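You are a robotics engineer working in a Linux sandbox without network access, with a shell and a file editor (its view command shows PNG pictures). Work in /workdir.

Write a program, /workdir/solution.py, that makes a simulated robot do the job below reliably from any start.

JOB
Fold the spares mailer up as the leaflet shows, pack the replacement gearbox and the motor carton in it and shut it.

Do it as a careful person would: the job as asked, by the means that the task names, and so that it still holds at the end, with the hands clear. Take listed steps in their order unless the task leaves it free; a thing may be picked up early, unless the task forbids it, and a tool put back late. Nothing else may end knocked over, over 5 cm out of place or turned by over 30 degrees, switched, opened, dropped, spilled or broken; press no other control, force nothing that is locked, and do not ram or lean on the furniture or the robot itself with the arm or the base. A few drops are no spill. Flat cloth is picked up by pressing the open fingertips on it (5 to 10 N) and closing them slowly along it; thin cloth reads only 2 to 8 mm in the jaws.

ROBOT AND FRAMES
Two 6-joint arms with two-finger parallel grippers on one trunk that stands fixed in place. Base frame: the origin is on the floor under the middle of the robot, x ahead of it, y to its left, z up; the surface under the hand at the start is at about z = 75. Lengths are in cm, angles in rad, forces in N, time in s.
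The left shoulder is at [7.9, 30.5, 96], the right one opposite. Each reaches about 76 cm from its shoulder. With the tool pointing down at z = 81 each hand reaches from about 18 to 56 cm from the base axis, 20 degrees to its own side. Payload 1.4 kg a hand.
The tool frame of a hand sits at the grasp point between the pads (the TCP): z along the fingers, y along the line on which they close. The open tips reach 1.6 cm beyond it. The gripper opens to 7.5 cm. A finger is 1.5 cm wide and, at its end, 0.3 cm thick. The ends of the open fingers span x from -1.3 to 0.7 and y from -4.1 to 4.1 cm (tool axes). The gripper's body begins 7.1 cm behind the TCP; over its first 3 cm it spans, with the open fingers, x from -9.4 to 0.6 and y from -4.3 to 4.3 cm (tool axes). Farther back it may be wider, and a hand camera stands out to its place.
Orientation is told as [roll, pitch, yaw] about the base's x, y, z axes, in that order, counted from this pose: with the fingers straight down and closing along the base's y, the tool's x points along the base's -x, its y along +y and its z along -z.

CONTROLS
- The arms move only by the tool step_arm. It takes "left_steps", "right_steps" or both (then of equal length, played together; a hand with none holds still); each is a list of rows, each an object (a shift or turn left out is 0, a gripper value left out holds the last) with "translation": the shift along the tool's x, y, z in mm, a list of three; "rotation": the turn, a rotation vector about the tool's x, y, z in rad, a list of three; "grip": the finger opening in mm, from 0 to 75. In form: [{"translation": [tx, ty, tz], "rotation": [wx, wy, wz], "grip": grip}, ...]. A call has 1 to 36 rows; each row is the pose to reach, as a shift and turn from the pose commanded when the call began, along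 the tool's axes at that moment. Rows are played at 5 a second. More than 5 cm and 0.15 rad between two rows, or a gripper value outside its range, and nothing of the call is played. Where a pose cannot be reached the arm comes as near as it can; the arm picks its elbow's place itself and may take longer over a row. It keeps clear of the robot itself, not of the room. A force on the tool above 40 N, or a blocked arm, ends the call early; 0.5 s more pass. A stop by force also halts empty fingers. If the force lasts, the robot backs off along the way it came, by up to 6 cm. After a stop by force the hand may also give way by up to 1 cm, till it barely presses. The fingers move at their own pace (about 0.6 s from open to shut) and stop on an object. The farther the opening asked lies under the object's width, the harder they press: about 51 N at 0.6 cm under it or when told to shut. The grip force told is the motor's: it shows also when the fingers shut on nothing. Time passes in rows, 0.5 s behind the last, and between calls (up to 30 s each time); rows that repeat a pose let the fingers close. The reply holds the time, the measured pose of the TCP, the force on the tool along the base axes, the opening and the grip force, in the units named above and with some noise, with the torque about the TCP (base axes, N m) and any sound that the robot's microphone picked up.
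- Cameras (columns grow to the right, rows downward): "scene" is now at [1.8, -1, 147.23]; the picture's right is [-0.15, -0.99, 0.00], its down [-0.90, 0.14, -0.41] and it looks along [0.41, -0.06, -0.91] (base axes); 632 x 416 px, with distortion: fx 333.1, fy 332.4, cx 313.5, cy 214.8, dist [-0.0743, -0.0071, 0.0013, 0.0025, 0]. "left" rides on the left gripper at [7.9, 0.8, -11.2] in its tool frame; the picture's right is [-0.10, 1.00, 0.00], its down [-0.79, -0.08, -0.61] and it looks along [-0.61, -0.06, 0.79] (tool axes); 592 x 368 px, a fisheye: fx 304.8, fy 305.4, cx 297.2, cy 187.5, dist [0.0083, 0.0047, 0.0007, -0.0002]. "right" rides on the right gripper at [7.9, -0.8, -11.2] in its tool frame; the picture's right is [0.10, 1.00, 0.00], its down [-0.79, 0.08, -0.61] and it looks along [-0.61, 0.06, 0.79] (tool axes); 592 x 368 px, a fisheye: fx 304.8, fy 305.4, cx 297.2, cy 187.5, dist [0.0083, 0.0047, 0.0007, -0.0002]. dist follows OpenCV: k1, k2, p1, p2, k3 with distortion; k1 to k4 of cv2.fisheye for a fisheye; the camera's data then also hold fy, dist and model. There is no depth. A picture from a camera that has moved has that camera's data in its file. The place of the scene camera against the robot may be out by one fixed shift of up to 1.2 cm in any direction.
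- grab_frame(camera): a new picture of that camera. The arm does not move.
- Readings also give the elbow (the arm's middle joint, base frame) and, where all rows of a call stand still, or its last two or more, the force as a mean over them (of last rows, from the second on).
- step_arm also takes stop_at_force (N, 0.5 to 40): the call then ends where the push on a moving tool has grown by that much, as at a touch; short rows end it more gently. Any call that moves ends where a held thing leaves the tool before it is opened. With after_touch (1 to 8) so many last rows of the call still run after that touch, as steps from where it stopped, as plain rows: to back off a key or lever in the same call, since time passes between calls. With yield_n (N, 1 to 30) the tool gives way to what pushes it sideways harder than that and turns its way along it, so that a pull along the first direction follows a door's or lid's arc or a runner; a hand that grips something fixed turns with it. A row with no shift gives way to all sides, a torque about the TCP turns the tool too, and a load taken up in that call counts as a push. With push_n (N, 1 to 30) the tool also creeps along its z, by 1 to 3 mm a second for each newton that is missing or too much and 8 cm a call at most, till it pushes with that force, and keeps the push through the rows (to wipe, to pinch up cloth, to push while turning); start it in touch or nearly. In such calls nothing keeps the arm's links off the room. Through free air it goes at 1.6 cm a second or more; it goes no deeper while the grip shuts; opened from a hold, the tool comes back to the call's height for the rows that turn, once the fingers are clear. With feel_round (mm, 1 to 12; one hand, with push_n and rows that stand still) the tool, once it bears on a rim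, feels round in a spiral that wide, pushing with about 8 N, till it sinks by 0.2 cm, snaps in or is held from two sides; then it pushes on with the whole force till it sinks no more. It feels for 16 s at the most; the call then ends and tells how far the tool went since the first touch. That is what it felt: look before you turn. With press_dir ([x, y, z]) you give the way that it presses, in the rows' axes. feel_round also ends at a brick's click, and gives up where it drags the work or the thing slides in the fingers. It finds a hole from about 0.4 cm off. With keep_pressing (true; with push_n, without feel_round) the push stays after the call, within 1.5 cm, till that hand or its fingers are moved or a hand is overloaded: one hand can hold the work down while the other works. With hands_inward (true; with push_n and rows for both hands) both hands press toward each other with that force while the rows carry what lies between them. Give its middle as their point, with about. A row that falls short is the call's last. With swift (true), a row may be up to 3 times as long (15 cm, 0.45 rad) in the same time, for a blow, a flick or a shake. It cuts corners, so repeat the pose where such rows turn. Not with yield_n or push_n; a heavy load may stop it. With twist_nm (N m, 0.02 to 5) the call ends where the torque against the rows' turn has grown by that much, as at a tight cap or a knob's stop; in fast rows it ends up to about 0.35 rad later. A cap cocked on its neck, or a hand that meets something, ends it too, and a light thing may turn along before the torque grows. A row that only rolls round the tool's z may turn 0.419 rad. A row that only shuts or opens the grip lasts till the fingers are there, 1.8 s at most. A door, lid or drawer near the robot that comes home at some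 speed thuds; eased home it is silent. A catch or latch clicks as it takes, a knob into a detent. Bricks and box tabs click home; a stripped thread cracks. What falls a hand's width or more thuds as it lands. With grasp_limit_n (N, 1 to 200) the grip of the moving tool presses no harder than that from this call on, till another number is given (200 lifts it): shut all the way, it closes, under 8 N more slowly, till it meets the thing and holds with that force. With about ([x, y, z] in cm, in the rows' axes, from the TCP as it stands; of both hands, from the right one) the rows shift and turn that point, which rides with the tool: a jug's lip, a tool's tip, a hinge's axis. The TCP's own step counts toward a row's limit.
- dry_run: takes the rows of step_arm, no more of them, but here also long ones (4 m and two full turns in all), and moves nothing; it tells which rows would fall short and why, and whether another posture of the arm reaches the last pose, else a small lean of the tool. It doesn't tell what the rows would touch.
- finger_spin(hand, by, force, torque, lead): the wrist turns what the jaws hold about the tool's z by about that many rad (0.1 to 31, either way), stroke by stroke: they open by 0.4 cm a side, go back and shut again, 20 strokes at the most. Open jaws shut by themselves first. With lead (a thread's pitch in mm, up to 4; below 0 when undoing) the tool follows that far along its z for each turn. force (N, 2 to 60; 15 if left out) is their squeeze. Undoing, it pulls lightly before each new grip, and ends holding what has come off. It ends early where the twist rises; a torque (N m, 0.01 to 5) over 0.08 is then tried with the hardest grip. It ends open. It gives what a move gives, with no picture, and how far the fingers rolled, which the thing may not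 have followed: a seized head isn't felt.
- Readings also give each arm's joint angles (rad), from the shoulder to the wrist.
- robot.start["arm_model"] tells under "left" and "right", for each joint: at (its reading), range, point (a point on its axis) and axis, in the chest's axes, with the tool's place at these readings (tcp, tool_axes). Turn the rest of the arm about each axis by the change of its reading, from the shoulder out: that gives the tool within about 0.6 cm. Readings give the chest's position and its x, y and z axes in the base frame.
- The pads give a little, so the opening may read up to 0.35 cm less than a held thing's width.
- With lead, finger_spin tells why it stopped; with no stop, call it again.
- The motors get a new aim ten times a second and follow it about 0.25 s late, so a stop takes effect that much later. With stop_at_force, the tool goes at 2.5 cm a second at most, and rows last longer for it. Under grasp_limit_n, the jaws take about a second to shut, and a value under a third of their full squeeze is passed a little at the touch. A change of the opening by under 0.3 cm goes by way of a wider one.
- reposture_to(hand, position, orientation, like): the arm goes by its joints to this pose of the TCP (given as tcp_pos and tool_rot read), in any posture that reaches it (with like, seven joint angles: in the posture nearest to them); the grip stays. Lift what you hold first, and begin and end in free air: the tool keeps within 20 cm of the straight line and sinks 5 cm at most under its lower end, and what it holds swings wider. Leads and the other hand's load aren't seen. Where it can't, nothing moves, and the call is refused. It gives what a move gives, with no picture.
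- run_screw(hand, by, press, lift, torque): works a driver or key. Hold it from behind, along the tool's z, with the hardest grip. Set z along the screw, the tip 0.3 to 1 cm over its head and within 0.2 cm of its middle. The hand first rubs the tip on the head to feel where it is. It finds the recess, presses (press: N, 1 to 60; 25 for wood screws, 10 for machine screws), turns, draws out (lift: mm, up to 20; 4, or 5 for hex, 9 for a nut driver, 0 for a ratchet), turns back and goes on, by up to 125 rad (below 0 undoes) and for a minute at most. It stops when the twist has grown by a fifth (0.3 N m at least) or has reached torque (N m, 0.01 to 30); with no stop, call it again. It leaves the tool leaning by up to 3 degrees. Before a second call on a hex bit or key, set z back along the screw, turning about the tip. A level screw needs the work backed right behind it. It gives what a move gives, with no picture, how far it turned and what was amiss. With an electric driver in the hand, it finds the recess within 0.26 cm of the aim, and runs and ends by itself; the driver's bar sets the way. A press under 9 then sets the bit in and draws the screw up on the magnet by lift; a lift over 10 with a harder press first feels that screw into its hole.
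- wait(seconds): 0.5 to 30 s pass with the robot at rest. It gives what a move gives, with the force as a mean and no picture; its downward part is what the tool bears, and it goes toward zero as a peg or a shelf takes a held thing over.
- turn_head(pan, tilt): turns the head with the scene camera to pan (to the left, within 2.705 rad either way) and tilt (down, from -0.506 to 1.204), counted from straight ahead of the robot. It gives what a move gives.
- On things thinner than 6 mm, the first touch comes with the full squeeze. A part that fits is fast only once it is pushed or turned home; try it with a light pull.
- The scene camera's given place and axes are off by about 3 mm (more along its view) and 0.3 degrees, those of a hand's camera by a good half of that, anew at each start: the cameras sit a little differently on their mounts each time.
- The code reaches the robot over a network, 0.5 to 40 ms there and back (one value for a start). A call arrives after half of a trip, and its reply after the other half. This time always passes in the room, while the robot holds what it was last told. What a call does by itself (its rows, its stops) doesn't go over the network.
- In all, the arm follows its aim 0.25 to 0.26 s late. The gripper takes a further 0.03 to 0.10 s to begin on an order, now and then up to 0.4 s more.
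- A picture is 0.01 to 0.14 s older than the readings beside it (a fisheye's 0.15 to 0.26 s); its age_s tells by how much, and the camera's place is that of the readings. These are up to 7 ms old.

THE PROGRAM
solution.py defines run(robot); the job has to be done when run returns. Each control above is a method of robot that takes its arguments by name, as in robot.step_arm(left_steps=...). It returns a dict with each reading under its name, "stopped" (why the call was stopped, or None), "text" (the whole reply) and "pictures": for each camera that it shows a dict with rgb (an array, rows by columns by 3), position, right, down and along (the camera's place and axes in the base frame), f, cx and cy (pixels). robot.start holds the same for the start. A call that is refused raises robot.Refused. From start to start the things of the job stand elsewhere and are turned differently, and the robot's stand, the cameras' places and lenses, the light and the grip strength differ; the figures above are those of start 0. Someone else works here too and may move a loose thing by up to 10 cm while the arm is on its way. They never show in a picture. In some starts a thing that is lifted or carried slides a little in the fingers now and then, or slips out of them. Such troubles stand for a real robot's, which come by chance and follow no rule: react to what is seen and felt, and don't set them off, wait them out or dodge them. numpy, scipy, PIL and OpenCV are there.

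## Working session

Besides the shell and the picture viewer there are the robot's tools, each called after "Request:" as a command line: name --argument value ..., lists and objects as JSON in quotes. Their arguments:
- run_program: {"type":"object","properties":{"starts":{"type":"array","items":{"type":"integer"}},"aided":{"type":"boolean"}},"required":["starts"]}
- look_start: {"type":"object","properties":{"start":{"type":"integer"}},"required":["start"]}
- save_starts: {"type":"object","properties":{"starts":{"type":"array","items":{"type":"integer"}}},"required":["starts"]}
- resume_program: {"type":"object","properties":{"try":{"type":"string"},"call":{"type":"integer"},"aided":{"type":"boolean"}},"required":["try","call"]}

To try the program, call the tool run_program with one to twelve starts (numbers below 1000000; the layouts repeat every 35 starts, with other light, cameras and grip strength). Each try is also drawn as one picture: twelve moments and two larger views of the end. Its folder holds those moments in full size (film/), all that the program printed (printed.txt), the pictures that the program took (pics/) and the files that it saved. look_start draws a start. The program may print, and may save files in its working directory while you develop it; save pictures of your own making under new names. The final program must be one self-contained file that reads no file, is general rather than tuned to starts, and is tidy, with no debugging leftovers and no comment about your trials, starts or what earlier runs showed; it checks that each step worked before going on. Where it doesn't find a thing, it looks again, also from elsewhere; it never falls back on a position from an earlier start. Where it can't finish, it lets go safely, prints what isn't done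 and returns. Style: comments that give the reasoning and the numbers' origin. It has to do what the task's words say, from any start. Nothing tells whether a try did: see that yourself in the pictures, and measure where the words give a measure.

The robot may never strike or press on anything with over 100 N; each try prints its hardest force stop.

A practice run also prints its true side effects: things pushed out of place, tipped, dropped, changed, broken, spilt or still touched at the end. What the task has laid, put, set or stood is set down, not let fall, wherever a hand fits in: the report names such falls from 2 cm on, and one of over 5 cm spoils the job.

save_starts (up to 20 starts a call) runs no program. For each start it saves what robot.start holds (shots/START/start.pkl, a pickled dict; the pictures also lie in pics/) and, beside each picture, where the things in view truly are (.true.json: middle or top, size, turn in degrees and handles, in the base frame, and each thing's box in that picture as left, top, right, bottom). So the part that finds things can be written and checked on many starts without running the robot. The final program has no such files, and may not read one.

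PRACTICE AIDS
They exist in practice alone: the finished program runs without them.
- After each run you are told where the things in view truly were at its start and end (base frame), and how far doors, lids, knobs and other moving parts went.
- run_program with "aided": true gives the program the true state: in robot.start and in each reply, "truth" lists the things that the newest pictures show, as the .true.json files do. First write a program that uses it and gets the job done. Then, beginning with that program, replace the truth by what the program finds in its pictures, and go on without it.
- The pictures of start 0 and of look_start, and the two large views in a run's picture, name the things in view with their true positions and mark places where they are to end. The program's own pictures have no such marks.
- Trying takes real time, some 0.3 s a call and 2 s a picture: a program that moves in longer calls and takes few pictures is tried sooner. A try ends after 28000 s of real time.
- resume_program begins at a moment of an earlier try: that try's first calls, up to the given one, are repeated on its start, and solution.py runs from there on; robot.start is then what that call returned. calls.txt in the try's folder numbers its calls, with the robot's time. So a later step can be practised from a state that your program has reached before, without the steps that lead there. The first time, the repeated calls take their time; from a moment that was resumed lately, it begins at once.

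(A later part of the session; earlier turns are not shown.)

```bash
cd /workdir && sed -n 1,420p src/p3.py
```

```text
# ------------------------------------------------------------------------------------ the job

FACING = -np.pi / 2                 # the mailer's yaw when its front wall faces the robot
SIDEWAYS = np.pi                    # and when its lid is on the right


class Side:
    """Poses for one hand, told along the mailer's edges from the middle of its base.

    u runs toward the hand's own side, v toward the robot and z up from the table, so the
    same numbers serve both hands.
    """

    def __init__(self, hand, place):
        axes = about_z(wrap(place[2], np.pi / 2))
        self.origin = np.array([place[0], place[1], TABLE])
        self.u, self.v = SIGN[hand] * axes[:, 1], -axes[:, 0]

    def lean(self, out=0.0, back=0.0, spin=0.0):
        """At rest the fingers point down and close along u, with the camera toward the robot.

        `spin` turns the camera toward the hand's own side, then the wrist leans `back` toward
        the robot and `out` to its own side.
        """
        plane = sind(out) * self.u + cosd(out) * UP
        across = cosd(out) * self.u - sind(out) * UP
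        along = -(cosd(back) * plane + sind(back) * self.v)
        return tool_axes(along, cosd(spin) * (cosd(back) * self.v - sind(back) * plane) + sind(spin) * across)

    def __call__(self, u, v, z, out=0.0, back=0.0, grip=0.0, spin=0.0):
        return Pose(self.origin + u * self.u + v * self.v + z * UP, self.lean(out, back, spin), grip)


class Crease:
    """A crease through `point`, whose flap points along `flat` at 0 degrees and along `square` at 90."""

    def __init__(self, point, flat, square):
        self.point, self.flat, self.square = point, flat, square

    def along(self, angle):
        return cosd(angle) * self.flat + sind(angle) * self.square

    def at(self, angle, radius):
        return self.point + radius * self.along(angle)

    def polar(self, point):
        a, b = (point - self.point) @ self.flat, (point - self.point) @ self.square
        return (np.degrees(np.arctan2(b, a)) + 90) % 360 - 90, np.hypot(a, b)


def tool_axes(fingers, camera):
    """The tool's axes from the way the fingers point and the side that the camera is on."""
    return np.column_stack([camera, np.cross(fingers, camera), fingers])


def between(table, value):
    """The rest of a table's row where its first column has `value`."""
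    table = np.array(table, float)
    return [np.interp(value, table[:, 0], column) for column in table[:, 1:].T]


class Job:
    """The steps. In each, `w` gives poses for the hand that works and `h` for the one that holds.

    The fingertips' places follow from the panels' sizes. The leans are those that keep the gripper's
    body, which reaches 9.4 cm to the side away from the camera, clear of the card and the table. The
    forces follow from the creases, which give at about 1.4 N cm for each cm of their length.
    """

    def __init__(self, robot):
        self.arms = Arms(robot, Calibration())
        self.eyes, self.move = Eyes(self.arms), self.arms.move
        self.holder = None              # the hand that pinches the front wall
        self.taken_from = None          # the pose in which a part was last gripped
        self.free = self.busy = None    # maps of the bare table, and of the room that the folding needs

    def stages(self):
        """The steps in the leaflet's order: what each does, how, and the angles that it should leave."""
        yield "find the mailer", self.survey, {}
        yield "lay the blank square", self.square_up, {}
        yield "raise the long walls", self.long_walls, {"front wall": 85, "back wall": 82, "lid": 5}
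        first = self.lid_hand()
        yield "turn the box to the robot", partial(self.hold, first), {}
        for hand in (first, OTHER[first]):
            yield f"fold the {hand} ears", partial(self.ears, hand), {f"{hand} front ear": 87, f"{hand} back ear": 87}
            yield f"roll the {hand} wall", partial(self.side_wall, hand), self.rolled(hand)
            yield f"fold the {hand} wing", partial(self.wing, hand), {f"{hand} wing": 94}
        for name in PARTS:
            yield f"pack the {name}", partial(self.pack, name), {}
        yield "see that the gearbox still lies clear of the wings", partial(self.pack, "gearbox"), {}
        yield "fold the tuck flap", self.fold_tuck, {"tuck flap": 50, "lid": 0}
        yield "lower the lid", self.lower_lid, {"lid": 35, "tuck flap": 54}
        yield "shut the lid", self.shut, {"lid": 92, "tuck flap": 88}

    def insist(self, step, hoped):
        """Try a step until it has felt right and the head camera shows the creases near their angles."""
        for _ in range(4):
            try:
                step()
                return self.check(hoped)
            except (Failed, self.arms.robot.Refused) as error:
                trouble = str(error)
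            self.withdraw()
            if self.eyes.place is not None:
                self.eyes.look(hoped)
        raise Failed(trouble)

    def check(self, hoped):
        self.eyes.look(hoped)
        for name, angle in hoped.items():
            if self.eyes.angle[name] < angle - 16:      # the camera tells an angle to within about 10 degrees
                raise Failed(f"the {name} stays at {self.eyes.angle[name]:.0f} degrees")

    # ---- skills that several steps share

    def side(self, hand):
        return Side(hand, self.eyes.place)

    def lid_hand(self):
        return "left" if np.cos(self.eyes.place[2]) > 0 else "right"

    def middle(self, yaw=FACING):
        """Where both arms reach all round the box, 40 to 41.5 cm ahead by their own readings."""
        off = sum(self.arms.error(hand, inverse(hand, [38, 0, TABLE + 3], TOOL_DOWN)[0]) for hand in HANDS) / 2
        return np.array([*off[:2], yaw]) + ([41.5, self.shy_of_rack(46), 0] if yaw == FACING else [40, -1, 0])

    def shy_of_rack(self, reach):
        """How far to the left to work for a right wrist that goes out by `reach`, and up to 53 cm ahead."""
        return np.clip(self.arms.rack[1] + reach, 0, reach - 43.5) if self.arms.rack[0] < 53 else 0

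    def height(self, hand):
        return self.arms.pose(hand).tip[2] - TABLE

    def holds_card(self, hand):
        return CARD / 2 < self.arms.width(hand) < 1.7 * CARD

    def holds_part(self, hand):
        return self.arms.aim[hand].grip == 0 and 1.6 < self.arms.width(hand) < 3.2

    def bearing(self, hand, force=(0, 0, 0)):
        """The pose that exerts `force` where the fingertips are now."""
        return Pose(self.arms.pose(hand).tip, self.arms.aim[hand].axes, self.arms.aim[hand].grip, force)

    @staticmethod
    def press(pin, force=15):
        return [pin.raised(1.6), pin.raised(1.2), pin, pin.pushing(-force / 2 * UP), pin.pushing(-force * UP)]

    def lift_off(self, hand, by=2):
        pose = self.arms.aim[hand].pushing(0)
        return [pose, pose.raised(by)]

    def pinch(self, hand, pose):
        self.move({hand: pose}, 5, settle=2)
        if not self.holds_card(hand):
            raise Failed("the fingers have missed a flap")

    def park(self, *hands):
        """Take the hands out of the head camera's view: high rather than far out, where the rack may be."""
        axes = turn([0, -np.radians(30), 0]) @ TOOL_DOWN
        self.move({hand: self.arms.sweep(hand, Pose([29, 36 * SIGN[hand], TABLE + 27], axes))
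                   for hand in hands or HANDS}, 22)

    def withdraw(self):
        """Put down or let go of whatever is held, and draw both hands clear."""
        self.holder = None
        self.move({hand: self.bearing(hand) for hand in HANDS}, 8)
        for hand in HANDS:
            pose = self.arms.aim[hand]
            if self.holds_part(hand) and self.taken_from is not None:
                self.move({hand: pose.raised(max(9 - self.height(hand), 0))}, 10)
                self.put_down(hand, self.taken_from, 9)
            elif self.height(hand) < 25:
                if self.arms.width(hand) > CARD / 2:
                    pose = pose.gripping(min(self.arms.width(hand) + 1.5, 7.5))
                self.move({hand: [pose] * 3 + [pose.backed(7)]}, 10)
            self.move({hand: self.arms.aim[hand].raised(max(23 - self.height(hand), 0))})     # over the open lid
        self.park()

    def crank(self, hand, crease, way, force, inward=0.0, step=20):
        """Push a flap round its crease, each step from where the finger has got to.

        `way` lists angles up to the goal, each with the finger's radius and the hand's lean there.
        The flap gives at about `force`; a share of that is sent `inward`, against the finger's drift
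        toward the flap's edge.
        """
        side, goal = self.side(hand), way[-1][0]
        for _ in range(int(240 / step)):
            angle, reach = crease.polar(self.arms.pose(hand).tip)
            push = self.arms.exerted(hand) @ crease.along(angle + 90)
            if angle > goal - 3 or push > 1.5 * force + 3:
                break
            push = np.clip(push, 0.4 * force, 1.4 * force)
            path = []
            for a in np.linspace(angle, min(angle + step, goal), 3)[1:]:
                radius, *lean = between(way, a)
                path.append(Pose(crease.at(a, reach + np.clip(1.5 * (radius - reach), -0.9, 0.9)), side.lean(*lean), 0,
                                 push * crease.along(a + 90) - inward * min(push, force) * crease.along(a)))
            self.move({hand: path}, 15)
        if angle < goal - 25:
            raise Failed("a flap doesn't give way")

    def uncrank(self, hand, crease, way, rest):
        """The poses that let a flap spring back to `rest` behind the finger, so that it doesn't fling the box."""
        angle, reach = crease.polar(self.arms.pose(hand).tip)
        return [Pose(crease.at(a, reach), self.side(hand).lean(*between(way, a)[1:]))
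                for a in np.linspace(angle, rest, 6)[1:]]

    def way_to_front(self, hand, grasp):
        """From beside the box to over the front wall; round the lid's near end if that stands in between."""
        h = Side(hand, self.eyes.place * [1, 1, 0])
        if abs(wrap(self.eyes.place[2] - FACING)) < 0.4:
            return [h(18, 4, 11, 30, 20), grasp.backed(6)]
        return [h(23, 9, 18, 20, 10), h(12, 12, 24, 0, 25), grasp.backed(14), grasp.backed(6)]

    def hold(self, hand, yaw=FACING):
        """Have a hand hold the box down by its front wall, in the table's middle and turned to `yaw`."""
        for _ in range(6):
            place, goal = self.eyes.place, self.middle(yaw)
            goal[2] = place[2] + wrap(yaw - place[2])
            if self.holder != hand or not self.holds_card(hand):
                self.let_go()
                for out in (34, 12):    # the lesser lean is for where the camera would meet the robot's plate
                    grasp = Side(hand, (0, 0, 0))(3.5, HALF_WIDTH + 0.25, 3.8, out, 3, 3.5, 90)
                    grasp = grasp.carried((0, 0, FACING), place)
                    if self.arms.room(hand, grasp) > 0.1:
                        break
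                self.move({hand: self.way_to_front(hand, grasp)})
                self.move({hand: grasp}, 12)
                self.move({hand: grasp.gripping(0)}, settle=1)
                self.holder = hand
            elif np.any(abs(goal - place) > [3, 3, 0.17]):
                grasp = self.arms.aim[hand]
                self.move({hand: [grasp.carried(place, there) for there in np.linspace(place, goal, 5)]}, settle=2)
                self.eyes.place = goal
            else:
                return self.move({hand: self.arms.aim[hand].pushing(-12 * UP)}, 8)
            self.eyes.look()
        raise Failed("the box could not be taken by its front wall")

    def let_go(self):
        hand, self.holder = self.holder, None
        if hand:
            grasp = self.arms.aim[hand].pushing(0)
            self.move({hand: grasp}, 8)
            self.move({hand: grasp.gripping(3.5)}, settle=1)
            self.move({hand: self.way_to_front(hand, grasp.gripping(3.5))[::-1]})

    # ---- getting ready

    def survey(self):
        self.park()
        self.eyes.find_blank()
        self.arms.rack = self.eyes.find_rack() or self.arms.rack
        # From well above the table, as the hands may still be some centimetres from where they are read.
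        self.calibrate([(24, 4, 18, 0, 0, 70), (20, 0, 13, 20, 15, 45), (17, 3, 12, 10, 0, 95)], 3)

    def square_up(self):
        station = self.clear_table()
        for _ in range(9):
            if np.all(abs(self.eyes.place - station) < [1.5, 2.2, 0.12]):
                break
            self.slide_blank(station)
        else:
            raise Failed("the blank doesn't slide into place")
        # Once more, in poses like those of the folding.
        self.calibrate([(23, 1, 6, 0, 0, 15), (11, 2, 6, 0, 25, 0), (11, 3, 6, 35, 5, 85), (12, 0, 6, 30, 38, 0),
                        (14, -5, 6, 45, 25, 0), (12, 2, 6, 58, 10, 0)], 1)

    def calibrate(self, views, scatter):
        """Learn the arms' errors from the hands' views of the flat blank."""
        place, seen = self.eyes.place, []
        middle = [np.clip(place[0], 38, 43), 0, 0]
        for u, v, z, out, back, spin in views:
            self.move({hand: Side(hand, middle)(u, v, z, out, back, 7.5, spin) for hand in HANDS}, settle=2)
            seen += [(hand, self.arms.joints(hand), self.eyes.grab(hand)) for hand in HANDS]
        self.park()
        self.eyes.look()
        if np.linalg.norm((self.eyes.place - place) * [1, 1, 20]) > 0.5:
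            raise Failed("the blank was moved while the hands looked at it")
        taught = [view[0] for view in seen if self.arms.error.learn(*view, place, scatter)]
        if min(map(taught.count, HANDS)) < len(views) / 2:
            raise Failed("the hands' cameras don't find the blank's edges")

    def clear_table(self):
        """Choose where the long walls are raised, and move the parts out of the way; gives that place."""
        for _ in range(7):
            self.eyes.look()
            parts = {name: self.locate(name) for name in PARTS}
            start, far = self.eyes.place, self.middle()[0]
            self.free = self.eyes.free_table(parts)
            # The blank reaches 21.4 cm toward the leaflet, and its base must lie on the table.
            depth = MAP_X[self.free[:, abs(MAP_Y[0]) < 10].mean(1) > 0.7, 0]
            yaw = start[2] - wrap(start[2], np.pi)
            x = max(np.clip(depth[-1] - 24.5, far - 7.5, far), depth[0] + 4.5)
            y = self.shy_of_rack(48.5) if np.cos(yaw) < 0 else 0
            # It sweeps the table as it is slid and turned, and the hands come in low from both sides.
            swept = [part for place in np.linspace(start, (x, y, yaw), 7) for part in self.eyes.outline(place, {})]
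            self.busy = distance_from(paint(swept) > 0) < 1.5
            self.busy |= np.hypot(MAP_X - np.clip(MAP_X, x, far), MAP_Y - y / 2) < 23 + y / 2
            self.busy |= (MAP_X > x - 6) & (MAP_X < far + 7) & (abs(MAP_Y - y / 2 - 3 * np.cos(yaw)) < 37)
            in_way = [name for name, place in parts.items()
                      if self.busy[paint([on_map(footprint(name, place))]) > 0].any() or not self.handy(place)]
            if not in_way:
                return np.array([x, y, yaw])
            self.set_aside(in_way[0], parts[in_way[0]])
        raise Failed("the parts stay in the way")

    def slide_blank(self, goal):
        """Slide the flat blank toward the place `goal` with a fingertip of each hand."""
        place = self.eyes.place
        # The fingertips slip on the card, so they go further round than it should.
        end = np.array([goal[0], goal[1], place[2] + np.clip(1.25 * (goal[2] - place[2]), -1.2, 1.2)])
        spots = np.mgrid[-18:19:2, -8:23:2, :1].reshape(3, -1).T
        nearest = np.linalg.norm(spots[:, None] - RIM, axis=2).argmin(1)
        spots = spots[((RIM[nearest] - spots) * RIM_NORMALS[nearest]).sum(1) > 1.6]
        way = np.linspace(place, end, 5)
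        tracks = np.array([spots @ about_z(yaw).T + [x, y, TABLE + 0.3] for x, y, yaw in way])
        # The pair of spots must stay side by side, within easy reach, and over the table.
        too_near = (np.maximum(way[:, :1] - 5, 27) - tracks[..., 0]).max(0).clip(0)
        left, right = ((np.hypot(tracks[..., 0] - SHOULDER[0], tracks[..., 1] - SIGN[hand] * SHOULDER[1]).max(0)
                        - 46).clip(0) + 2 * too_near for hand in HANDS)
        apart = (tracks[:, :, None, 1] - tracks[:, None, :, 1]).min(0)
        off_middle = np.linalg.norm((spots[:, None] + spots) / 2 - [0, 4, 0], axis=2)
        cost = left[:, None] + right + 9 * (15 - apart).clip(0) - 0.3 * apart.clip(0, 22) + 0.2 * off_middle
        paths = {}
        for hand, spot in zip(HANDS, np.unravel_index(cost.argmin(), cost.shape)):
            outward = (tracks[2, spot] - SHOULDER * [1, SIGN[hand], 1]) * [1, 1, 0]
            for lean in (5, -12, 12, 19, 26, 33):
                axes = turn(np.radians(lean) * np.cross(unit(outward), UP)) @ TOOL_DOWN
                paths[hand] = [Pose(tip, axes) for tip in tracks[:, spot]]
                if all(self.arms.room(hand, p) > 0.1 for pose in paths[hand]
                       for p in (pose.pushing(-8 * UP), pose.raised(5))):
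                    break
        self.move({hand: [path[0].raised(5)] + self.press(path[0], 8) for hand, path in paths.items()})
        self.move({hand: [b.pushing(3.5 * unit(b.tip - a.tip) - 8 * UP) for a, b in zip(path, path[1:])]
                   for hand, path in paths.items()}, 5)
        self.move({hand: [self.bearing(hand, -2 * UP), self.bearing(hand).raised(5)] for hand in HANDS})
        self.park()
        self.eyes.look()

    # ---- the long walls: the lid lies toward one hand, the front wall toward the other

    def long_walls(self):
        rear = self.lid_hand()
        self.move({hand: self.side(hand)(20, 2, 23, 20, 10) for hand in HANDS})
        if self.eyes.angle["lid"] + self.eyes.angle["back wall"] < 11:
            self.kink_lid(rear, OTHER[rear])
        self.front_wall(OTHER[rear], rear)
        self.back_wall(rear, OTHER[rear])

    def kink_lid(self, work, hold):
        """No finger gets under flat card, so lift the lid by friction on its edge until its crease takes a set."""
        w, h = self.side(work), self.side(hold)
        length, butt = 20.2, 6.5        # from the base to the tuck flap's edge, and the push on that edge
        crease = Crease(w(HALF_WIDTH, 0, 0).tip, w.u, UP)
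        edge, beside = w(HALF_WIDTH + length + 0.1, 0, 0), w(HALF_WIDTH + length + 1.1, 0, 0)
        self.move({hold: [h(2, 0, 8, 15, 10)] + self.press(h(0, 0, 0.3, 15, 10)), work: w(27, 0, 6)})
        pin = self.arms.aim[hold]
        self.move({work: beside.raised(1.5)}, settle=1)
        self.move({work: [beside, beside.pushing(-4 * UP)] + [edge.pushing(-4 * UP - f * w.u) for f in (3, butt + 1)],
                   hold: [pin] * 3 + [pin.pushing(pin.force + butt / 2 * w.u)]}, 8)
        for _ in range(7):
            angle, reach = crease.polar(self.arms.pose(work).tip)
            if angle > 35 or reach < length - 1.8:      # far enough, or the finger has slipped off
                break
            a = min(angle + 14, 39.5)
            force = 1.2 * crease.along(a + 90) - butt * crease.along(a)
            self.move({work: Pose(crease.at(a, reach), edge.axes, 0, force)}, 6)
        down = [Pose(crease.at(max(angle - 12, 2), reach), edge.axes, 0, -3 * w.u),
                Pose(crease.at(max(angle - 20, 2), reach + 0.3), edge.axes)]
        self.move({work: down + [w(HALF_WIDTH + length + 1.5, 0, 3, 10)], hold: pin}, 10)
        if angle < 25:
            raise Failed("the finger slips off the blank's edge")

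    def front_wall(self, work, hold):
        """Bend the front wall right over; the finger stays on it, and so holds the blank down."""
        w, h = self.side(work), self.side(hold)
        self.move({work: self.lift_off(work, 3) + [w(13, 2.5, 3, 45, 10)],
                   hold: [h(26, 2, 11, 20, 10), h(16, 2.5, 11, 25, 10), h(12, 2.5, 3, 25, 10)]})
        # A press on the kinked lid rocks the blank's front end off the table.
        self.move({hold: self.press(h(12, 2.5, 0.4, 25, 10), 4)})
        self.move({work: [w(12, 2.5, 1.5, 45, 10), w(9.1, 2.5, 1.2, 45, 10)]}, 10)
        self.move({hold: self.lift_off(hold, 5) + [h(3, 2.5, 4, 45, 10)] + self.press(h(2, 2.5, 0.3, 45, 10))})
        self.crank(work, Crease(w(HALF_WIDTH, 2.5, 0).tip, w.u, UP), [(30, 4.6, 45, 10), (146, 4.6, 48, 10)], 6.5, 0.1)
        self.move({work: self.bearing(work, -14 * UP - 5.5 * w.u)}, 8)
        self.check({"front wall": 140, "lid": 12, "tuck flap": 2, "back wall": 2})

    def back_wall(self, work, hold):
        w = self.side(work)
        self.move({work: self.lift_off(work) + [w(10, 2.5, 11, 45, 10), w(27, 2, 9, 55, 10), w(26.5, 2, 1, 55, 10),
                                                w(23, 2, 1, 55, 10), w(18, 2, 1.8, 55, 10)]})
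        # First by the lid, which opens a gap under the wall itself; then by the wall.
        crease = Crease(w(HALF_WIDTH, 2, 0).tip, w.u, UP)
        self.crank(work, crease, [(20, 13.5, 55, 10), (50, 13, 62, 10), (90, 12.5, 55, 10)], 2)
        self.move({work: [w(9.5, 2, 12.5, 58, 10), w(15, 2, 11, 62, 10), w(19.5, 2, 7, 64, 10),
                          w(19, 2, 1.8, 66, 10), w(12, 2, 1.2, 66, 10)]})
        self.move({work: w(9.2, 2, 1.1, 66, 10)}, 7)
        way = [(30, 4.8, 66, 10), (90, 4.8, 60, 10), (126, 4.7, 52, 10), (152, 4.7, 42, 10)]
        self.crank(work, crease, way[:3], 7.5)
        self.eyes.look({"back wall": 130, "lid": 3})
        # From here on this finger holds the blank down, and the other hand must make room for the lid.
        h = self.side(hold)
        front = Crease(h(HALF_WIDTH, 2.5, 0).tip, h.u, UP)
        back = self.uncrank(hold, front, [(100, 0, 58, 10), (140, 0, 48, 10)], 93)
        self.move({hold: [pose.pushing(-2 * h.u) for pose in back], work: self.bearing(work, -3.8 * w.u - 5 * UP)}, 8)
        self.eyes.look({"front wall": 105, "back wall": 130})
        w = self.side(work)
        crease = Crease(w(HALF_WIDTH, 2, 0).tip, w.u, UP)
        self.crank(work, crease, way, 11, 0.1)
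        self.move({work: self.bearing(work, -16 * UP - 7 * w.u)}, 8)
        self.arms.wait(20)              # a held crease goes on setting, with a time constant of 7 s
        self.move({work: self.uncrank(work, crease, way, 70) + [w(16, 2, 3, 62, 10), w(24, 4, 8, 50, 10)],
                   hold: back[-1:] * 5 + [h(11, 2.5, 5, 55, 10), h(18, 4, 9, 30, 10)]}, 10)

    # ---- the ends: the box faces the robot, and each hand folds the end on its side

    def ears(self, work):
        self.hold(OTHER[work])
```

```bash
cd /workdir && sed -n 420,801p src/p3.py
```

```text
        self.hold(OTHER[work])
        w = self.side(work)
        self.move({work: [w(20, 0, 10, 30, 20), w(17, -7.5, 2, 45, 25)]})
        back_ear = [(45, 3.2, 45, 25, 0), (90, 3.2, 45, 25, -20), (136, 3.1, 42, 30, -38)]
        front_ear = [(0, 3.1, 30, 42, 0), (45, 3.1, 30, 35, 0), (90, 3.1, 35, 25, 0), (115, 3.1, 35, 15, 15),
                     (135, 3.1, 35, 5, 35)]
        for end, way, force in ((-1, back_ear, 1.6), (1, front_ear, 2.2)):
            crease, axes = Crease(w(8.49, end * 4.75, 1.7).tip, w.u, -end * w.v), w.lean(*way[0][2:])
            self.move({work: [Pose(tip, axes) for tip in (w(15, end * 7, 1.8).tip, crease.at(-35, 3.3),
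                                                          crease.at(10, 3.2))]})
            self.crank(work, crease, way, force, 0.25, 30)
            self.arms.wait(10)
            self.move({work: self.uncrank(work, crease, way, 70) + [w(15, end, 2, 30, 35)]})

    @staticmethod
    def rolled(hand):
        """The angles of a side wall whose tab is in its slot."""
        return {f"{hand} outer wall": 89, f"{hand} wall top": 80, f"{hand} inner wall": 100}

    def side_wall(self, work):
        self.hold(OTHER[work])
        w, clicks = self.side(work), self.arms.clicks
        if self.eyes.angle[f"{OTHER[work]} outer wall"] < 45:
            # The lid's weight has the back wall sag, and its ear would stick out above the roll.
            self.move({work: [w(17, -6, 8, 55, 15), w(15, -11, 10, 55, 15), w(10.5, -11, 10, 55, 15)]})
            self.move({work: w(10.5, -4.5, 10.5, 55, 15)}, 8)
            self.move({work: [w(11, -8.5, 10, 55, 15), w(16, -8.5, 9, 55, 15)]}, 8)
        self.roll(work)
        for _ in range(2):
            if self.arms.clicks == clicks:
                self.check(self.rolled(work))
                self.seat(work)

    def roll(self, work):
        """Raise a side wall and roll it over the ears between the fingers."""
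        hold, clicks = OTHER[work], self.arms.clicks
        w, held = self.side(work), self.arms.aim[hold]
        # The holding hand tips the box, so that the other gets under the wall.
        self.move({work: [w(20, 1, 5, 50, 15), w(24, 1.5, 1.8, 55, 15)]})
        tilt, pivot = turn(np.radians(7) * np.cross(w.u, UP)), w(-HALF_LENGTH, 0, 0).tip
        self.move({hold: [held.pushing(0), Pose(pivot + tilt @ (held.tip - pivot), tilt @ held.axes)]}, 8)
        self.move({work: [w(22.5, 1.5, 1.4, 55, 15), w(19, 1.5, 1.4, 55, 15)]}, 10)
        self.move({hold: [held.pushing(0), held]}, 8)

        def rolling(wall, bend, out, grip=0.0, back=30, v=0.3):
            """The inner fingertip on the inner wall, 3.8 cm from the roll, which is 6.3 cm from the base."""
            u = HALF_LENGTH + 6.3 * cosd(wall) + 3.8 * cosd(wall + bend) + 0.3 * sind(wall + bend)
            z = 6.3 * sind(wall) + 3.8 * sind(wall + bend) - 0.3 * cosd(wall + bend)
            return w(u + grip / 2 * cosd(out), v, z - grip / 2 * sind(out), out, back, grip)

        self.move({work: [rolling(20, 0, 55, 0, 15, 1.5), rolling(40, 5, 55, 0, 15, 1.5), rolling(60, 10, 50, 0, 20, 1),
                          rolling(78, 15, 40), rolling(88, 25, 30)]}, 12)
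        for pose in (rolling(92, 45, 25, 6.5), rolling(93, 70, 22, 6.5), rolling(92, 90, 20, 6.5),
                     rolling(90, 108, 20, 5.5), rolling(90, 125, 10, 4.2), rolling(90, 140, 3, 3.2),
                     w(7.9, 0.3, 2.5, 0, 30, 2.4)):
            force = self.arms.exerted(work)     # each pose is led by most of the force that the last one needed
            self.move({work: pose.pushing(force * min(0.85, 5 / max(np.linalg.norm(force), 0.1)))}, 12)
        # Close on the three layers, 0.95 cm together, and draw the tab down until it clicks or the pads slide.
        z = self.height(work)
        self.move({work: [w(8, 0.3, z + 0.1, 0, 30, 2), w(8.4, 0.3, z + 0.3, 0, 30, 0.95)]}, 5, settle=3)
        for force in (6, 12, 18):
            if self.arms.clicks == clicks and self.height(work) > z - 0.8:
                self.move({work: w(8.4, 0.3, z - 0.3, 0, 30, 0.9).pushing(-force * UP)}, 5, settle=3)
        self.move({work: self.bearing(work)}, 8)
        opened = w(8.4, 0.3, z, 0, 30, 3.5)
        self.move({work: opened}, 5, settle=3)
        self.move({work: [opened.backed(6), w(17, 3, 10, 30, 20, 3.5)]})

    def seat(self, work):
        """Press on a roll's inner edge until its tab clicks home."""
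        w, clicks = self.side(work), self.arms.clicks
        top = w(6.9, 0, 6.3, 58, 15)
        self.move({work: [w(12, 0, 11, 58, 15), top.raised(2)]})
        for force in (10, 16, 22, 28):
            if self.arms.clicks == clicks:
                self.move({work: top.pushing(force * (0.25 * w.u - UP))}, 4, settle=2)
        self.move({work: self.lift_off(work) + [w(17, 3, 10, 30, 20)]}, 12)

    def wing(self, work):
        """Fold a wing of the upright lid: in a pinch up to square, as the lid would give way, then by a push."""
        self.hold(OTHER[work])
        w, angle = self.side(work), self.eyes.angle
        slope, start = angle["back wall"] + angle["lid"], angle[f"{work} wing"]
        along, normal = sind(slope) * UP - cosd(slope) * w.v, cosd(slope) * UP + sind(slope) * w.v
        crease = Crease(w(7.7, -5.3, 5.8).tip + 5 * along, w.u, normal)

        def holding(bend, grip=0.0):
            flap = crease.along(bend)
            axes = tool_axes(-unit(flap + 0.7 * along), unit(0.7 * flap - along))
            return Pose(crease.at(bend, 2.5) - 0.8 * along, axes, grip)

        def pushing(out, ahead, *lean, grip=4.0):
            """The outer fingertip `out` from the crease and `ahead` of the lid."""
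            axes, finger = w.lean(*lean), crease.point - 0.5 * along + out * w.u + ahead * normal
            return Pose(finger - grip / 2 * SIGN[work] * axes[:, 1], axes, grip)

        first = np.clip(start, 30, 88)
        grasp = holding(first, 5.5).shifted(crease.at(start, 3.4) - crease.at(first, 3.4))
        self.move({work: [w(17, 3, 10, 30, 20, 3.5), grasp.backed(6), grasp]})
        self.pinch(work, holding(first))
        self.move({work: [holding((first + 88) / 2), holding(88)]}, 10)
        self.move({work: [pushing(0.2, 2.6, 3, 52, grip=2), pushing(0.1, 3.1, 8, 52).pushing(-1.5 * w.u)]}, 4, settle=1)
        self.move({work: [pushing(-1.5, 2.7, 25, 52).pushing(-2.3 * w.u - normal),
                          pushing(-3, 0.3, 38, 55).pushing(-2.2 * w.u - 1.5 * normal)]}, 6)
        self.arms.wait(12)
        self.move({work: [pushing(-1.5, 3, 38, 50), pushing(0.7, 4, 30, 50), pushing(2.5, 7, 30, 45),
                          w(20, 3, 13, 30, 20)]}, 12)

    # ---- the parts

    def locate(self, name):
        """Where a part lies on the table, by the head camera or else by the hands'; the hands must be parked."""
        for pan in PANS:
            self.eyes.snap(pan)
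            place = self.eyes.find_part(name)
            if place is not None:
                return place
        for hand, x, y in [(hand, x, y) for x, y in ((45, 28), (33, 28), (52, 14)) for hand in HANDS]:
            spot = np.array([x, SIGN[hand] * y])
            self.move({hand: self.arms.sweep(hand, Side(hand, (*spot, 0))(0, 12, 23, 0, 15, 7.5))}, settle=2)
            place = self.eyes.find_part(name, self.eyes.from_hand(hand), spot, 22)
            self.park(hand)
            if place is not None:
                return place
        raise Failed(f"the {name} is not to be seen")

    def crowding(self, pose):
        """By how much a hand's bulk comes nearer than 3 cm to the card that stands up from the table."""
        share = np.linspace(0, 1, 8)[:, None, None]
        edges = np.vstack([(corners + share * (np.roll(corners, 1, 0) - corners)).reshape(-1, 3)
                           for corners, _ in fold(self.eyes.place, self.eyes.angle).values()])
        gaps = np.linalg.norm(edges[edges[:, 2] > TABLE + 1, None] - pose.bulk(), axis=2)
        return 5 - gaps.min(initial=5)

    def grasp_for(self, place):
        """The hand, the pose and its lean to grip a part across its width; rolled aside only if need be."""
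        options = [(abs(roll) + cost + 30 * (SIGN[hand] * place[1] < 0), hand, roll, lean, flip)
                   for hand in HANDS for roll in range(-33, 34, 3) for flip in (0, np.pi)
                   for cost, lean in ((0, 22), (1, 33), (7, 6), (8, -12))]
        fitting = []
        for cost, hand, roll, lean, flip in sorted(options):
            if fitting and cost > min(fitting)[0]:
                break
            axes = Rotation.from_euler("ZXY", [place[2] + flip, np.radians(roll), -np.radians(lean)]).as_matrix()
            grasp = Pose([place[0], place[1], TABLE + 0.5 + 1.2 * abs(sind(roll))], axes @ TOOL_DOWN, 6.5)
            way = [grasp.backed(8), grasp.backed(4), grasp]
            room = min(self.arms.room(hand, pose) for pose in way[::2])
            # Close to the robot, only dry_run knows all that the arm keeps clear of.
            if room > 0.06 and (place[0] > 35 or self.arms.reaches(hand, [way[0], grasp.shifted([-0.5, 0, 0])])):
                cost += 20 * max(0.3 - room, 0) + 15 * max(map(self.crowding, way))
                fitting.append((cost, len(fitting), hand, grasp, lean))
        if not fitting:
            raise Failed("a part lies out of reach")
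        return min(fitting)[2:]

    def handy(self, place):
        """Whether a part can be gripped with enough lean for the gripper's body to pass between the wings."""
        return self.grasp_for(place)[2] > 20

    def pick(self, name, place):
        """Lift a part from about `place`; gives the hand and its lean."""
        hand, grasp, lean = self.grasp_for(place)
        for _ in range(4):
            # A last look from close by is more exact, and shows if someone has moved the part.
            # Where a glint hides it from this camera, the head's finding stands.
            above = grasp.backed(8)
            if abs(place[1] - self.eyes.place[1]) < 16:     # come down from above the open lid
                self.move({hand: self.arms.sweep(hand, above.raised(15))})
            self.move({hand: self.arms.sweep(hand, above)}, settle=2)
            seen = self.eyes.find_part(name, self.eyes.from_hand(hand), place)
            place, before, last_hand = place if seen is None else seen, grasp, hand
            hand, grasp, lean = self.grasp_for(place)
            if hand != last_hand:
                self.withdraw()
            elif np.linalg.norm(grasp.tip - before.tip) + 4 * np.linalg.norm(turn_of(grasp.axes @ before.axes.T)) < 3.5:
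                break
        else:
            raise Failed(f"the {name} shows in a new place at each look")
        self.move({hand: [grasp.backed(4), grasp.raised(1.8 * abs(grasp.axes[2, 1]))]}, 10)
        self.taken_from = grasp.gripping(0)
        self.move({hand: self.taken_from}, settle=2)
        self.carry(hand, [self.taken_from.backed(4)])
        return hand, lean

    def carry(self, hand, path, speed=20):
        """Move a part that is held, and make sure that it still is."""
        if self.holds_part(hand):
            self.move({hand: path}, speed, settle=1)
        if not self.holds_part(hand):
            raise Failed("the part isn't in the fingers")

    def put_down(self, hand, pose, over=4):
        self.carry(hand, self.arms.sweep(hand, pose.backed(over)))
        self.carry(hand, [pose.backed(1), pose], 10)
        self.move({hand: pose.gripping(6)}, settle=1)
        self.move({hand: pose.gripping(6).backed(7)})

    def set_aside(self, name, place):
        """Move a part to a free spot nearby that is out of the way and easy to reach."""
        length, width, _ = PARTS[name]
        hand, lean = self.pick(name, place)
        mailer = paint(self.eyes.outline(self.eyes.place, self.eyes.angle)) > 0
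        on_table, out_of_way = (cv2.erode(distance_from(mask), np.ones((int(length * PER_CM), 1))) - width / 2
                                for mask in (~self.free | mailer, self.busy))
        stretch = np.hypot(MAP_X - SHOULDER[0], abs(MAP_Y) - SHOULDER[1]) - 25 * sind(lean)    # of the wrist
        cost = (np.hypot(MAP_X - place[0], MAP_Y - place[1]) / 5 + (stretch - 39).clip(0)
                - 9 * np.minimum(on_table, 4) - 6 * np.minimum(out_of_way, 2))
        cost[(MAP_X < 35) | (MAP_Y * SIGN[hand] < 0) | (abs(MAP_Y) > 48) | (stretch > 46)] = np.inf
        spot = [MAP_X.flat[cost.argmin()], MAP_Y.flat[cost.argmin()], TABLE + 0.55]
        self.put_down(hand, Pose(spot, turn([0, -np.radians(lean), 0]) @ TOOL_DOWN))
        self.park(hand)

    def packed(self, name):
        """Whether a part lies in the box, within the 13.6 cm that the wings leave free when they come down."""
        offset = self.eyes.offset_in_box(name)
        return offset is not None and abs(offset) < (13.6 - PARTS[name][0]) / 2

    def pack(self, name):
        """Set a part down in the box: the gearbox along the front wall, the carton behind it."""
        if self.holder or np.any(abs(wrap(self.eyes.place - self.middle(), np.array([999, 999, 2 * np.pi]))) > [4, 4, 0.3]):
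            self.hold(self.holder or "left")
            self.let_go()
            self.park()
            self.eyes.look()
        if self.packed(name):
            return
        # Each lies so far from the middle that a finger fits between them, with the hand rolled away from the wall.
        v, roll = (2.3, -9) if name == "gearbox" else (-2.7, 14)
        opened, offset = PARTS[name][1] + 0.45, self.eyes.offset_in_box(name)

        def at(u, ahead, z, grip=0.0):
            w = self.side(hand)
            return Pose(w(u, ahead, z).tip, w.lean(0, roll) @ w.lean().T @ w.lean(lean, 0, 90), grip)

        if offset is None:
            place = self.locate(name)
            if not self.handy(place):
                self.set_aside(name, place)
                place = self.locate(name)
            (hand, lean), u = self.pick(name, place), 0
            if abs(place[1] - self.eyes.place[1]) < 16:
                self.carry(hand, [self.taken_from.raised(23), at(21, 4, 23)])
            # Low over the table, then over the side wall and in front of the wing.
            self.carry(hand, self.arms.sweep(hand, at(21, 4, 5)) + [at(17, 4, 8.3), at(0, 4, 8.3), at(0, v, 8)])
            if name == "gearbox":       # it has only 2 cm to spare at each end, and may have slid in the fingers
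                self.eyes.snap()
                offset = self.eyes.offset_in_box(name, self.height(hand) - 0.9)
                if offset is None:
                    raise Failed("the gearbox hangs askew in the fingers")
                u = -SIGN[hand] * offset
            self.carry(hand, [at(u, v, 7.8), at(u, v, 3.5), at(u, v, 1.1)], 8)
        else:                           # it is in the box already, but too near one end
            hand, lean, u = "left" if offset > 0 else "right", 22, 0
            self.move({hand: self.arms.sweep(hand, at(20, 4, 10)) + [at(abs(offset), 4, 9), at(abs(offset), v, 8)]})
            self.move({hand: [at(abs(offset), 0.8 * v, z, 4.2) for z in (4, 1.1)]}, 8)
            self.move({hand: at(abs(offset), v, 1.1)}, 5, settle=2)
            self.carry(hand, [at(abs(offset), v, 1.6), at(0, v, 1.6), at(0, v, 1.1)], 5)
        self.move({hand: at(u, v, 1.1, opened)}, settle=1)
        self.move({hand: at(u, v, 3.5, opened)}, 8)
        self.move({hand: [at(u, v, 8, opened), at(0, 4, 9), at(20, 5, 11)]})
        self.park()
        self.eyes.look()
        if not self.packed(name):
            raise Failed(f"the {name} doesn't lie right in the box")

    # ---- the lid

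    def fold_tuck(self):
        """Pinch the tuck flap and bend it by 116 degrees, pushing the lid back so that it doesn't fold instead."""
        work, hold = "left", "right"
        self.hold(hold)
        w, angle, held = self.side(work), self.eyes.angle, self.arms.aim[hold]
        hinge = Crease(w(3.7, -HALF_WIDTH - HEIGHT * cosd(angle["back wall"]), 5.95).tip, w.v, UP)

        def holding(lid, flap, grip=0.0, force=0.0):
            """On the flap, with the lid and the flap so many degrees above the level."""
            axes = tool_axes(-cosd(42) * hinge.along(flap) - sind(42) * w.u,
                             cosd(42) * w.u - sind(42) * hinge.along(flap))
            return Pose(hinge.at(lid, LID) + 2.5 * hinge.along(flap), axes, grip, force * hinge.along(lid + 90))

        lid = 180 - angle["back wall"] - angle["lid"]
        flap = lid - angle["tuck flap"]
        first = min(flap, 85)
        grasp = holding(lid, first, 5.5).shifted(3.6 * (hinge.along(flap) - hinge.along(first)))
        self.move({work: [w(20, 0, 18, 35, 10, 5.5, 45), grasp.backed(6), grasp]})
        self.pinch(work, holding(lid, first))
        self.move({work: [holding(112, 50, 0, 2), holding(136, 12, 0, 3)],
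                   hold: [held.pushing(held.force + pull * w.v) for pull in (1.5, 3.5)]}, 8)
        self.arms.wait(10)
        grasp = holding(112, 55)
        self.move({work: grasp, hold: held}, 8)
        self.move({work: grasp.gripping(4)}, settle=1)
        self.move({work: [grasp.gripping(4).backed(6), w(20, -3, 16, 45, 15), w(26, 4, 14, 20, 10)]})

    def lower_lid(self):
        """Turn the box sideways, and press lid and flap down like a roof with the open right hand astride."""
        if np.any(abs(wrap(self.eyes.place - self.middle(SIDEWAYS), np.array([999, 999, 2 * np.pi]))) > [4, 6, 0.3]):
            self.hold("right", SIDEWAYS)
            self.let_go()
            self.eyes.look()
        w, h, angle = self.side("right"), self.side("left"), self.eyes.angle
        foot = Crease(w(HALF_WIDTH, 0, CARD / 2).tip, h.u, UP)
        start, rest = 180 - angle["lid"] - angle["back wall"], angle["tuck flap"]

        def astride(rise, bend, forward=0.0, down=0.0, wall=89):
            """One fingertip on the lid, which is `rise` above the level, and the other on the flap."""
            ridge = foot.at(180 - wall, HEIGHT) + LID * foot.along(rise)
            near = ridge - 2 * foot.along(rise) + CARD / 2 * foot.along(rise + 90)
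            far = ridge + 3.3 * foot.along(rise - bend) + CARD / 2 * foot.along(rise - bend + 90)
            out, span = foot.polar(foot.point + far - near)
            out = max(out, 10)
            return Pose(near + span / 2 * foot.along(out), w.lean(out, 8), span, forward * h.u - down * UP)

        # The left hand keeps the box from sliding away.
        first, stop = astride(start, rest, wall=angle["back wall"]), h(HALF_WIDTH + CARD, 0, 3, 55, 10)
        self.move({"left": [h(14, 0, 8, 55, 10), stop.shifted(2 * h.u)], "right": [first.backed(8), first.backed(4)]})
        self.move({"left": stop, "right": first}, 6)
        way = [(start - 10, rest + 10, 2, 2.5), (min(start - 12, 75), rest + 15, 2, 3),
               (min(start - 14, 60), rest + 15, 1, 3), (45, rest + 12, 0, 3), (26, rest, 0, 3)]
        self.move({"right": [astride(*row) for row in way],
                   "left": [stop.pushing(-h.u)] * 2 + [stop.shifted(by * h.u) for by in (0, 3, 7)]}, 7, settle=2)
        self.move({"right": [astride(45, rest), astride(62, rest).backed(2), w(12, 0, 12, 60, 8, 7)],
                   "left": [h(13, 0, 5, 50, 10), h(14, 0, 14, 30, 10)]}, 10)

    def shut(self):
        """The left hand steers the flap in; the open right hand backs the box and presses the lid home."""
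        w, h, angle = self.side("left"), self.side("right"), self.eyes.angle
        hinge = Crease(h(HALF_WIDTH + 0.1, 0, 6).tip, w.u, UP)
        start, rest = 180 - angle["lid"] - angle["back wall"], angle["tuck flap"]

        def on_flap(rise, bend, out, push):
            normal = hinge.along(rise - bend + 90)
            tip = hinge.at(rise, LID) + 4 * hinge.along(rise - bend) + CARD * normal
            return Pose(tip, w.lean(out, 8), 0, -push * normal)

        def behind(out, forward=0.0, down=0.0):
            """One fingertip on the back wall; as the lean lessens, the other comes down on the lid."""
            tip = h(HALF_WIDTH + 0.2, 0, 3.6).tip + 3.5 * hinge.along(out)
            return Pose(tip, h.lean(out, 8), 7, forward * w.u - down * UP)

        self.move({"left": w(14, 0, 14, 30, 10), "right": h(12, 0, 12, 60, 8, 7)})
        if start > 22:                  # else the flap is behind the front wall already
            touch = on_flap(start, rest, 25, 0)
            self.move({"left": touch.raised(3), "right": behind(66).shifted(3 * h.u)})
            self.move({"left": [touch, on_flap(max(start - 10, 40), rest + 12, 25, 1.5)],
                       "right": [behind(66).shifted(2 * h.u), behind(66, 0.5)]}, 5)
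            # Bent past square with the lid still high, the flap's edge passes over the front wall.
            for flap, back in (((44, 88, 32, 2.7), (66, 2)), ((45, 104, 40, 3.8), (66, 3.2)),
                               ((47, 118, 42, 4.5), (66, 4)), ((36, 117, 42, 4.5), (58, 4)),
                               ((26, 110, 42, 4), (44, 4, 2))):
                self.move({"left": on_flap(*flap), "right": behind(*back)}, 4)
            self.move({"left": [on_flap(21, 95, 42, 2), w(6, 0, 7.5, 45, 8), w(11, 0, 9, 45, 8)],
                       "right": [behind(39, 2.5, 3.5), behind(39, 1, 3.5)]}, 6)
        else:
            self.move({"left": w(11, 0, 9, 45, 8), "right": [behind(39).shifted(2 * h.u + 3 * UP), behind(39)]}, 8)
        self.move({"right": [behind(30, 0.5, 5), behind(21, 0, 10)], "left": w(7.5, 0, 3.8, 55, 8)}, 4)
        # Squeeze the long walls upright, and hold it all shut until the creases have set.
        front = w(HALF_WIDTH + CARD, 0, 3.8, 55, 8)
        self.move({"right": [behind(21, 0, 10), behind(21, 7, 9)], "left": [front, front.pushing(-7 * w.u)]}, 4, settle=1)
        self.arms.wait(20)
        self.move({"right": [behind(21, 0, 4), behind(21), behind(21).shifted(h.u + 6 * UP)],
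                   "left": [front, front.shifted(w.u), w(10, 0, 6, 55, 8)]}, 5)
        # From above, a lid that is ajar looks much like a shut one; from behind, its edge stands out.
        self.park("left")
        self.move({"right": h(14, 0, 8, 30, 0, 7.5, 90)}, settle=2)
        gap = self.eyes.lid_height("right") - HEIGHT - CARD
        self.park()
        if gap > 0.8:
            raise Failed(f"the lid stands {gap:.1f} cm open")


def run(robot):
    job = Job(robot)
    stages = job.stages()
    for what, step, hoped in stages:
        try:
            job.insist(step, hoped)
        except (Failed, robot.Refused) as trouble:
            print(f"Could not {what}: {trouble}.")
            print("Not done either:", ", ".join(stage[0] for stage in stages) or "nothing else")
            return
    print("The mailer is folded, packed and shut.")
```

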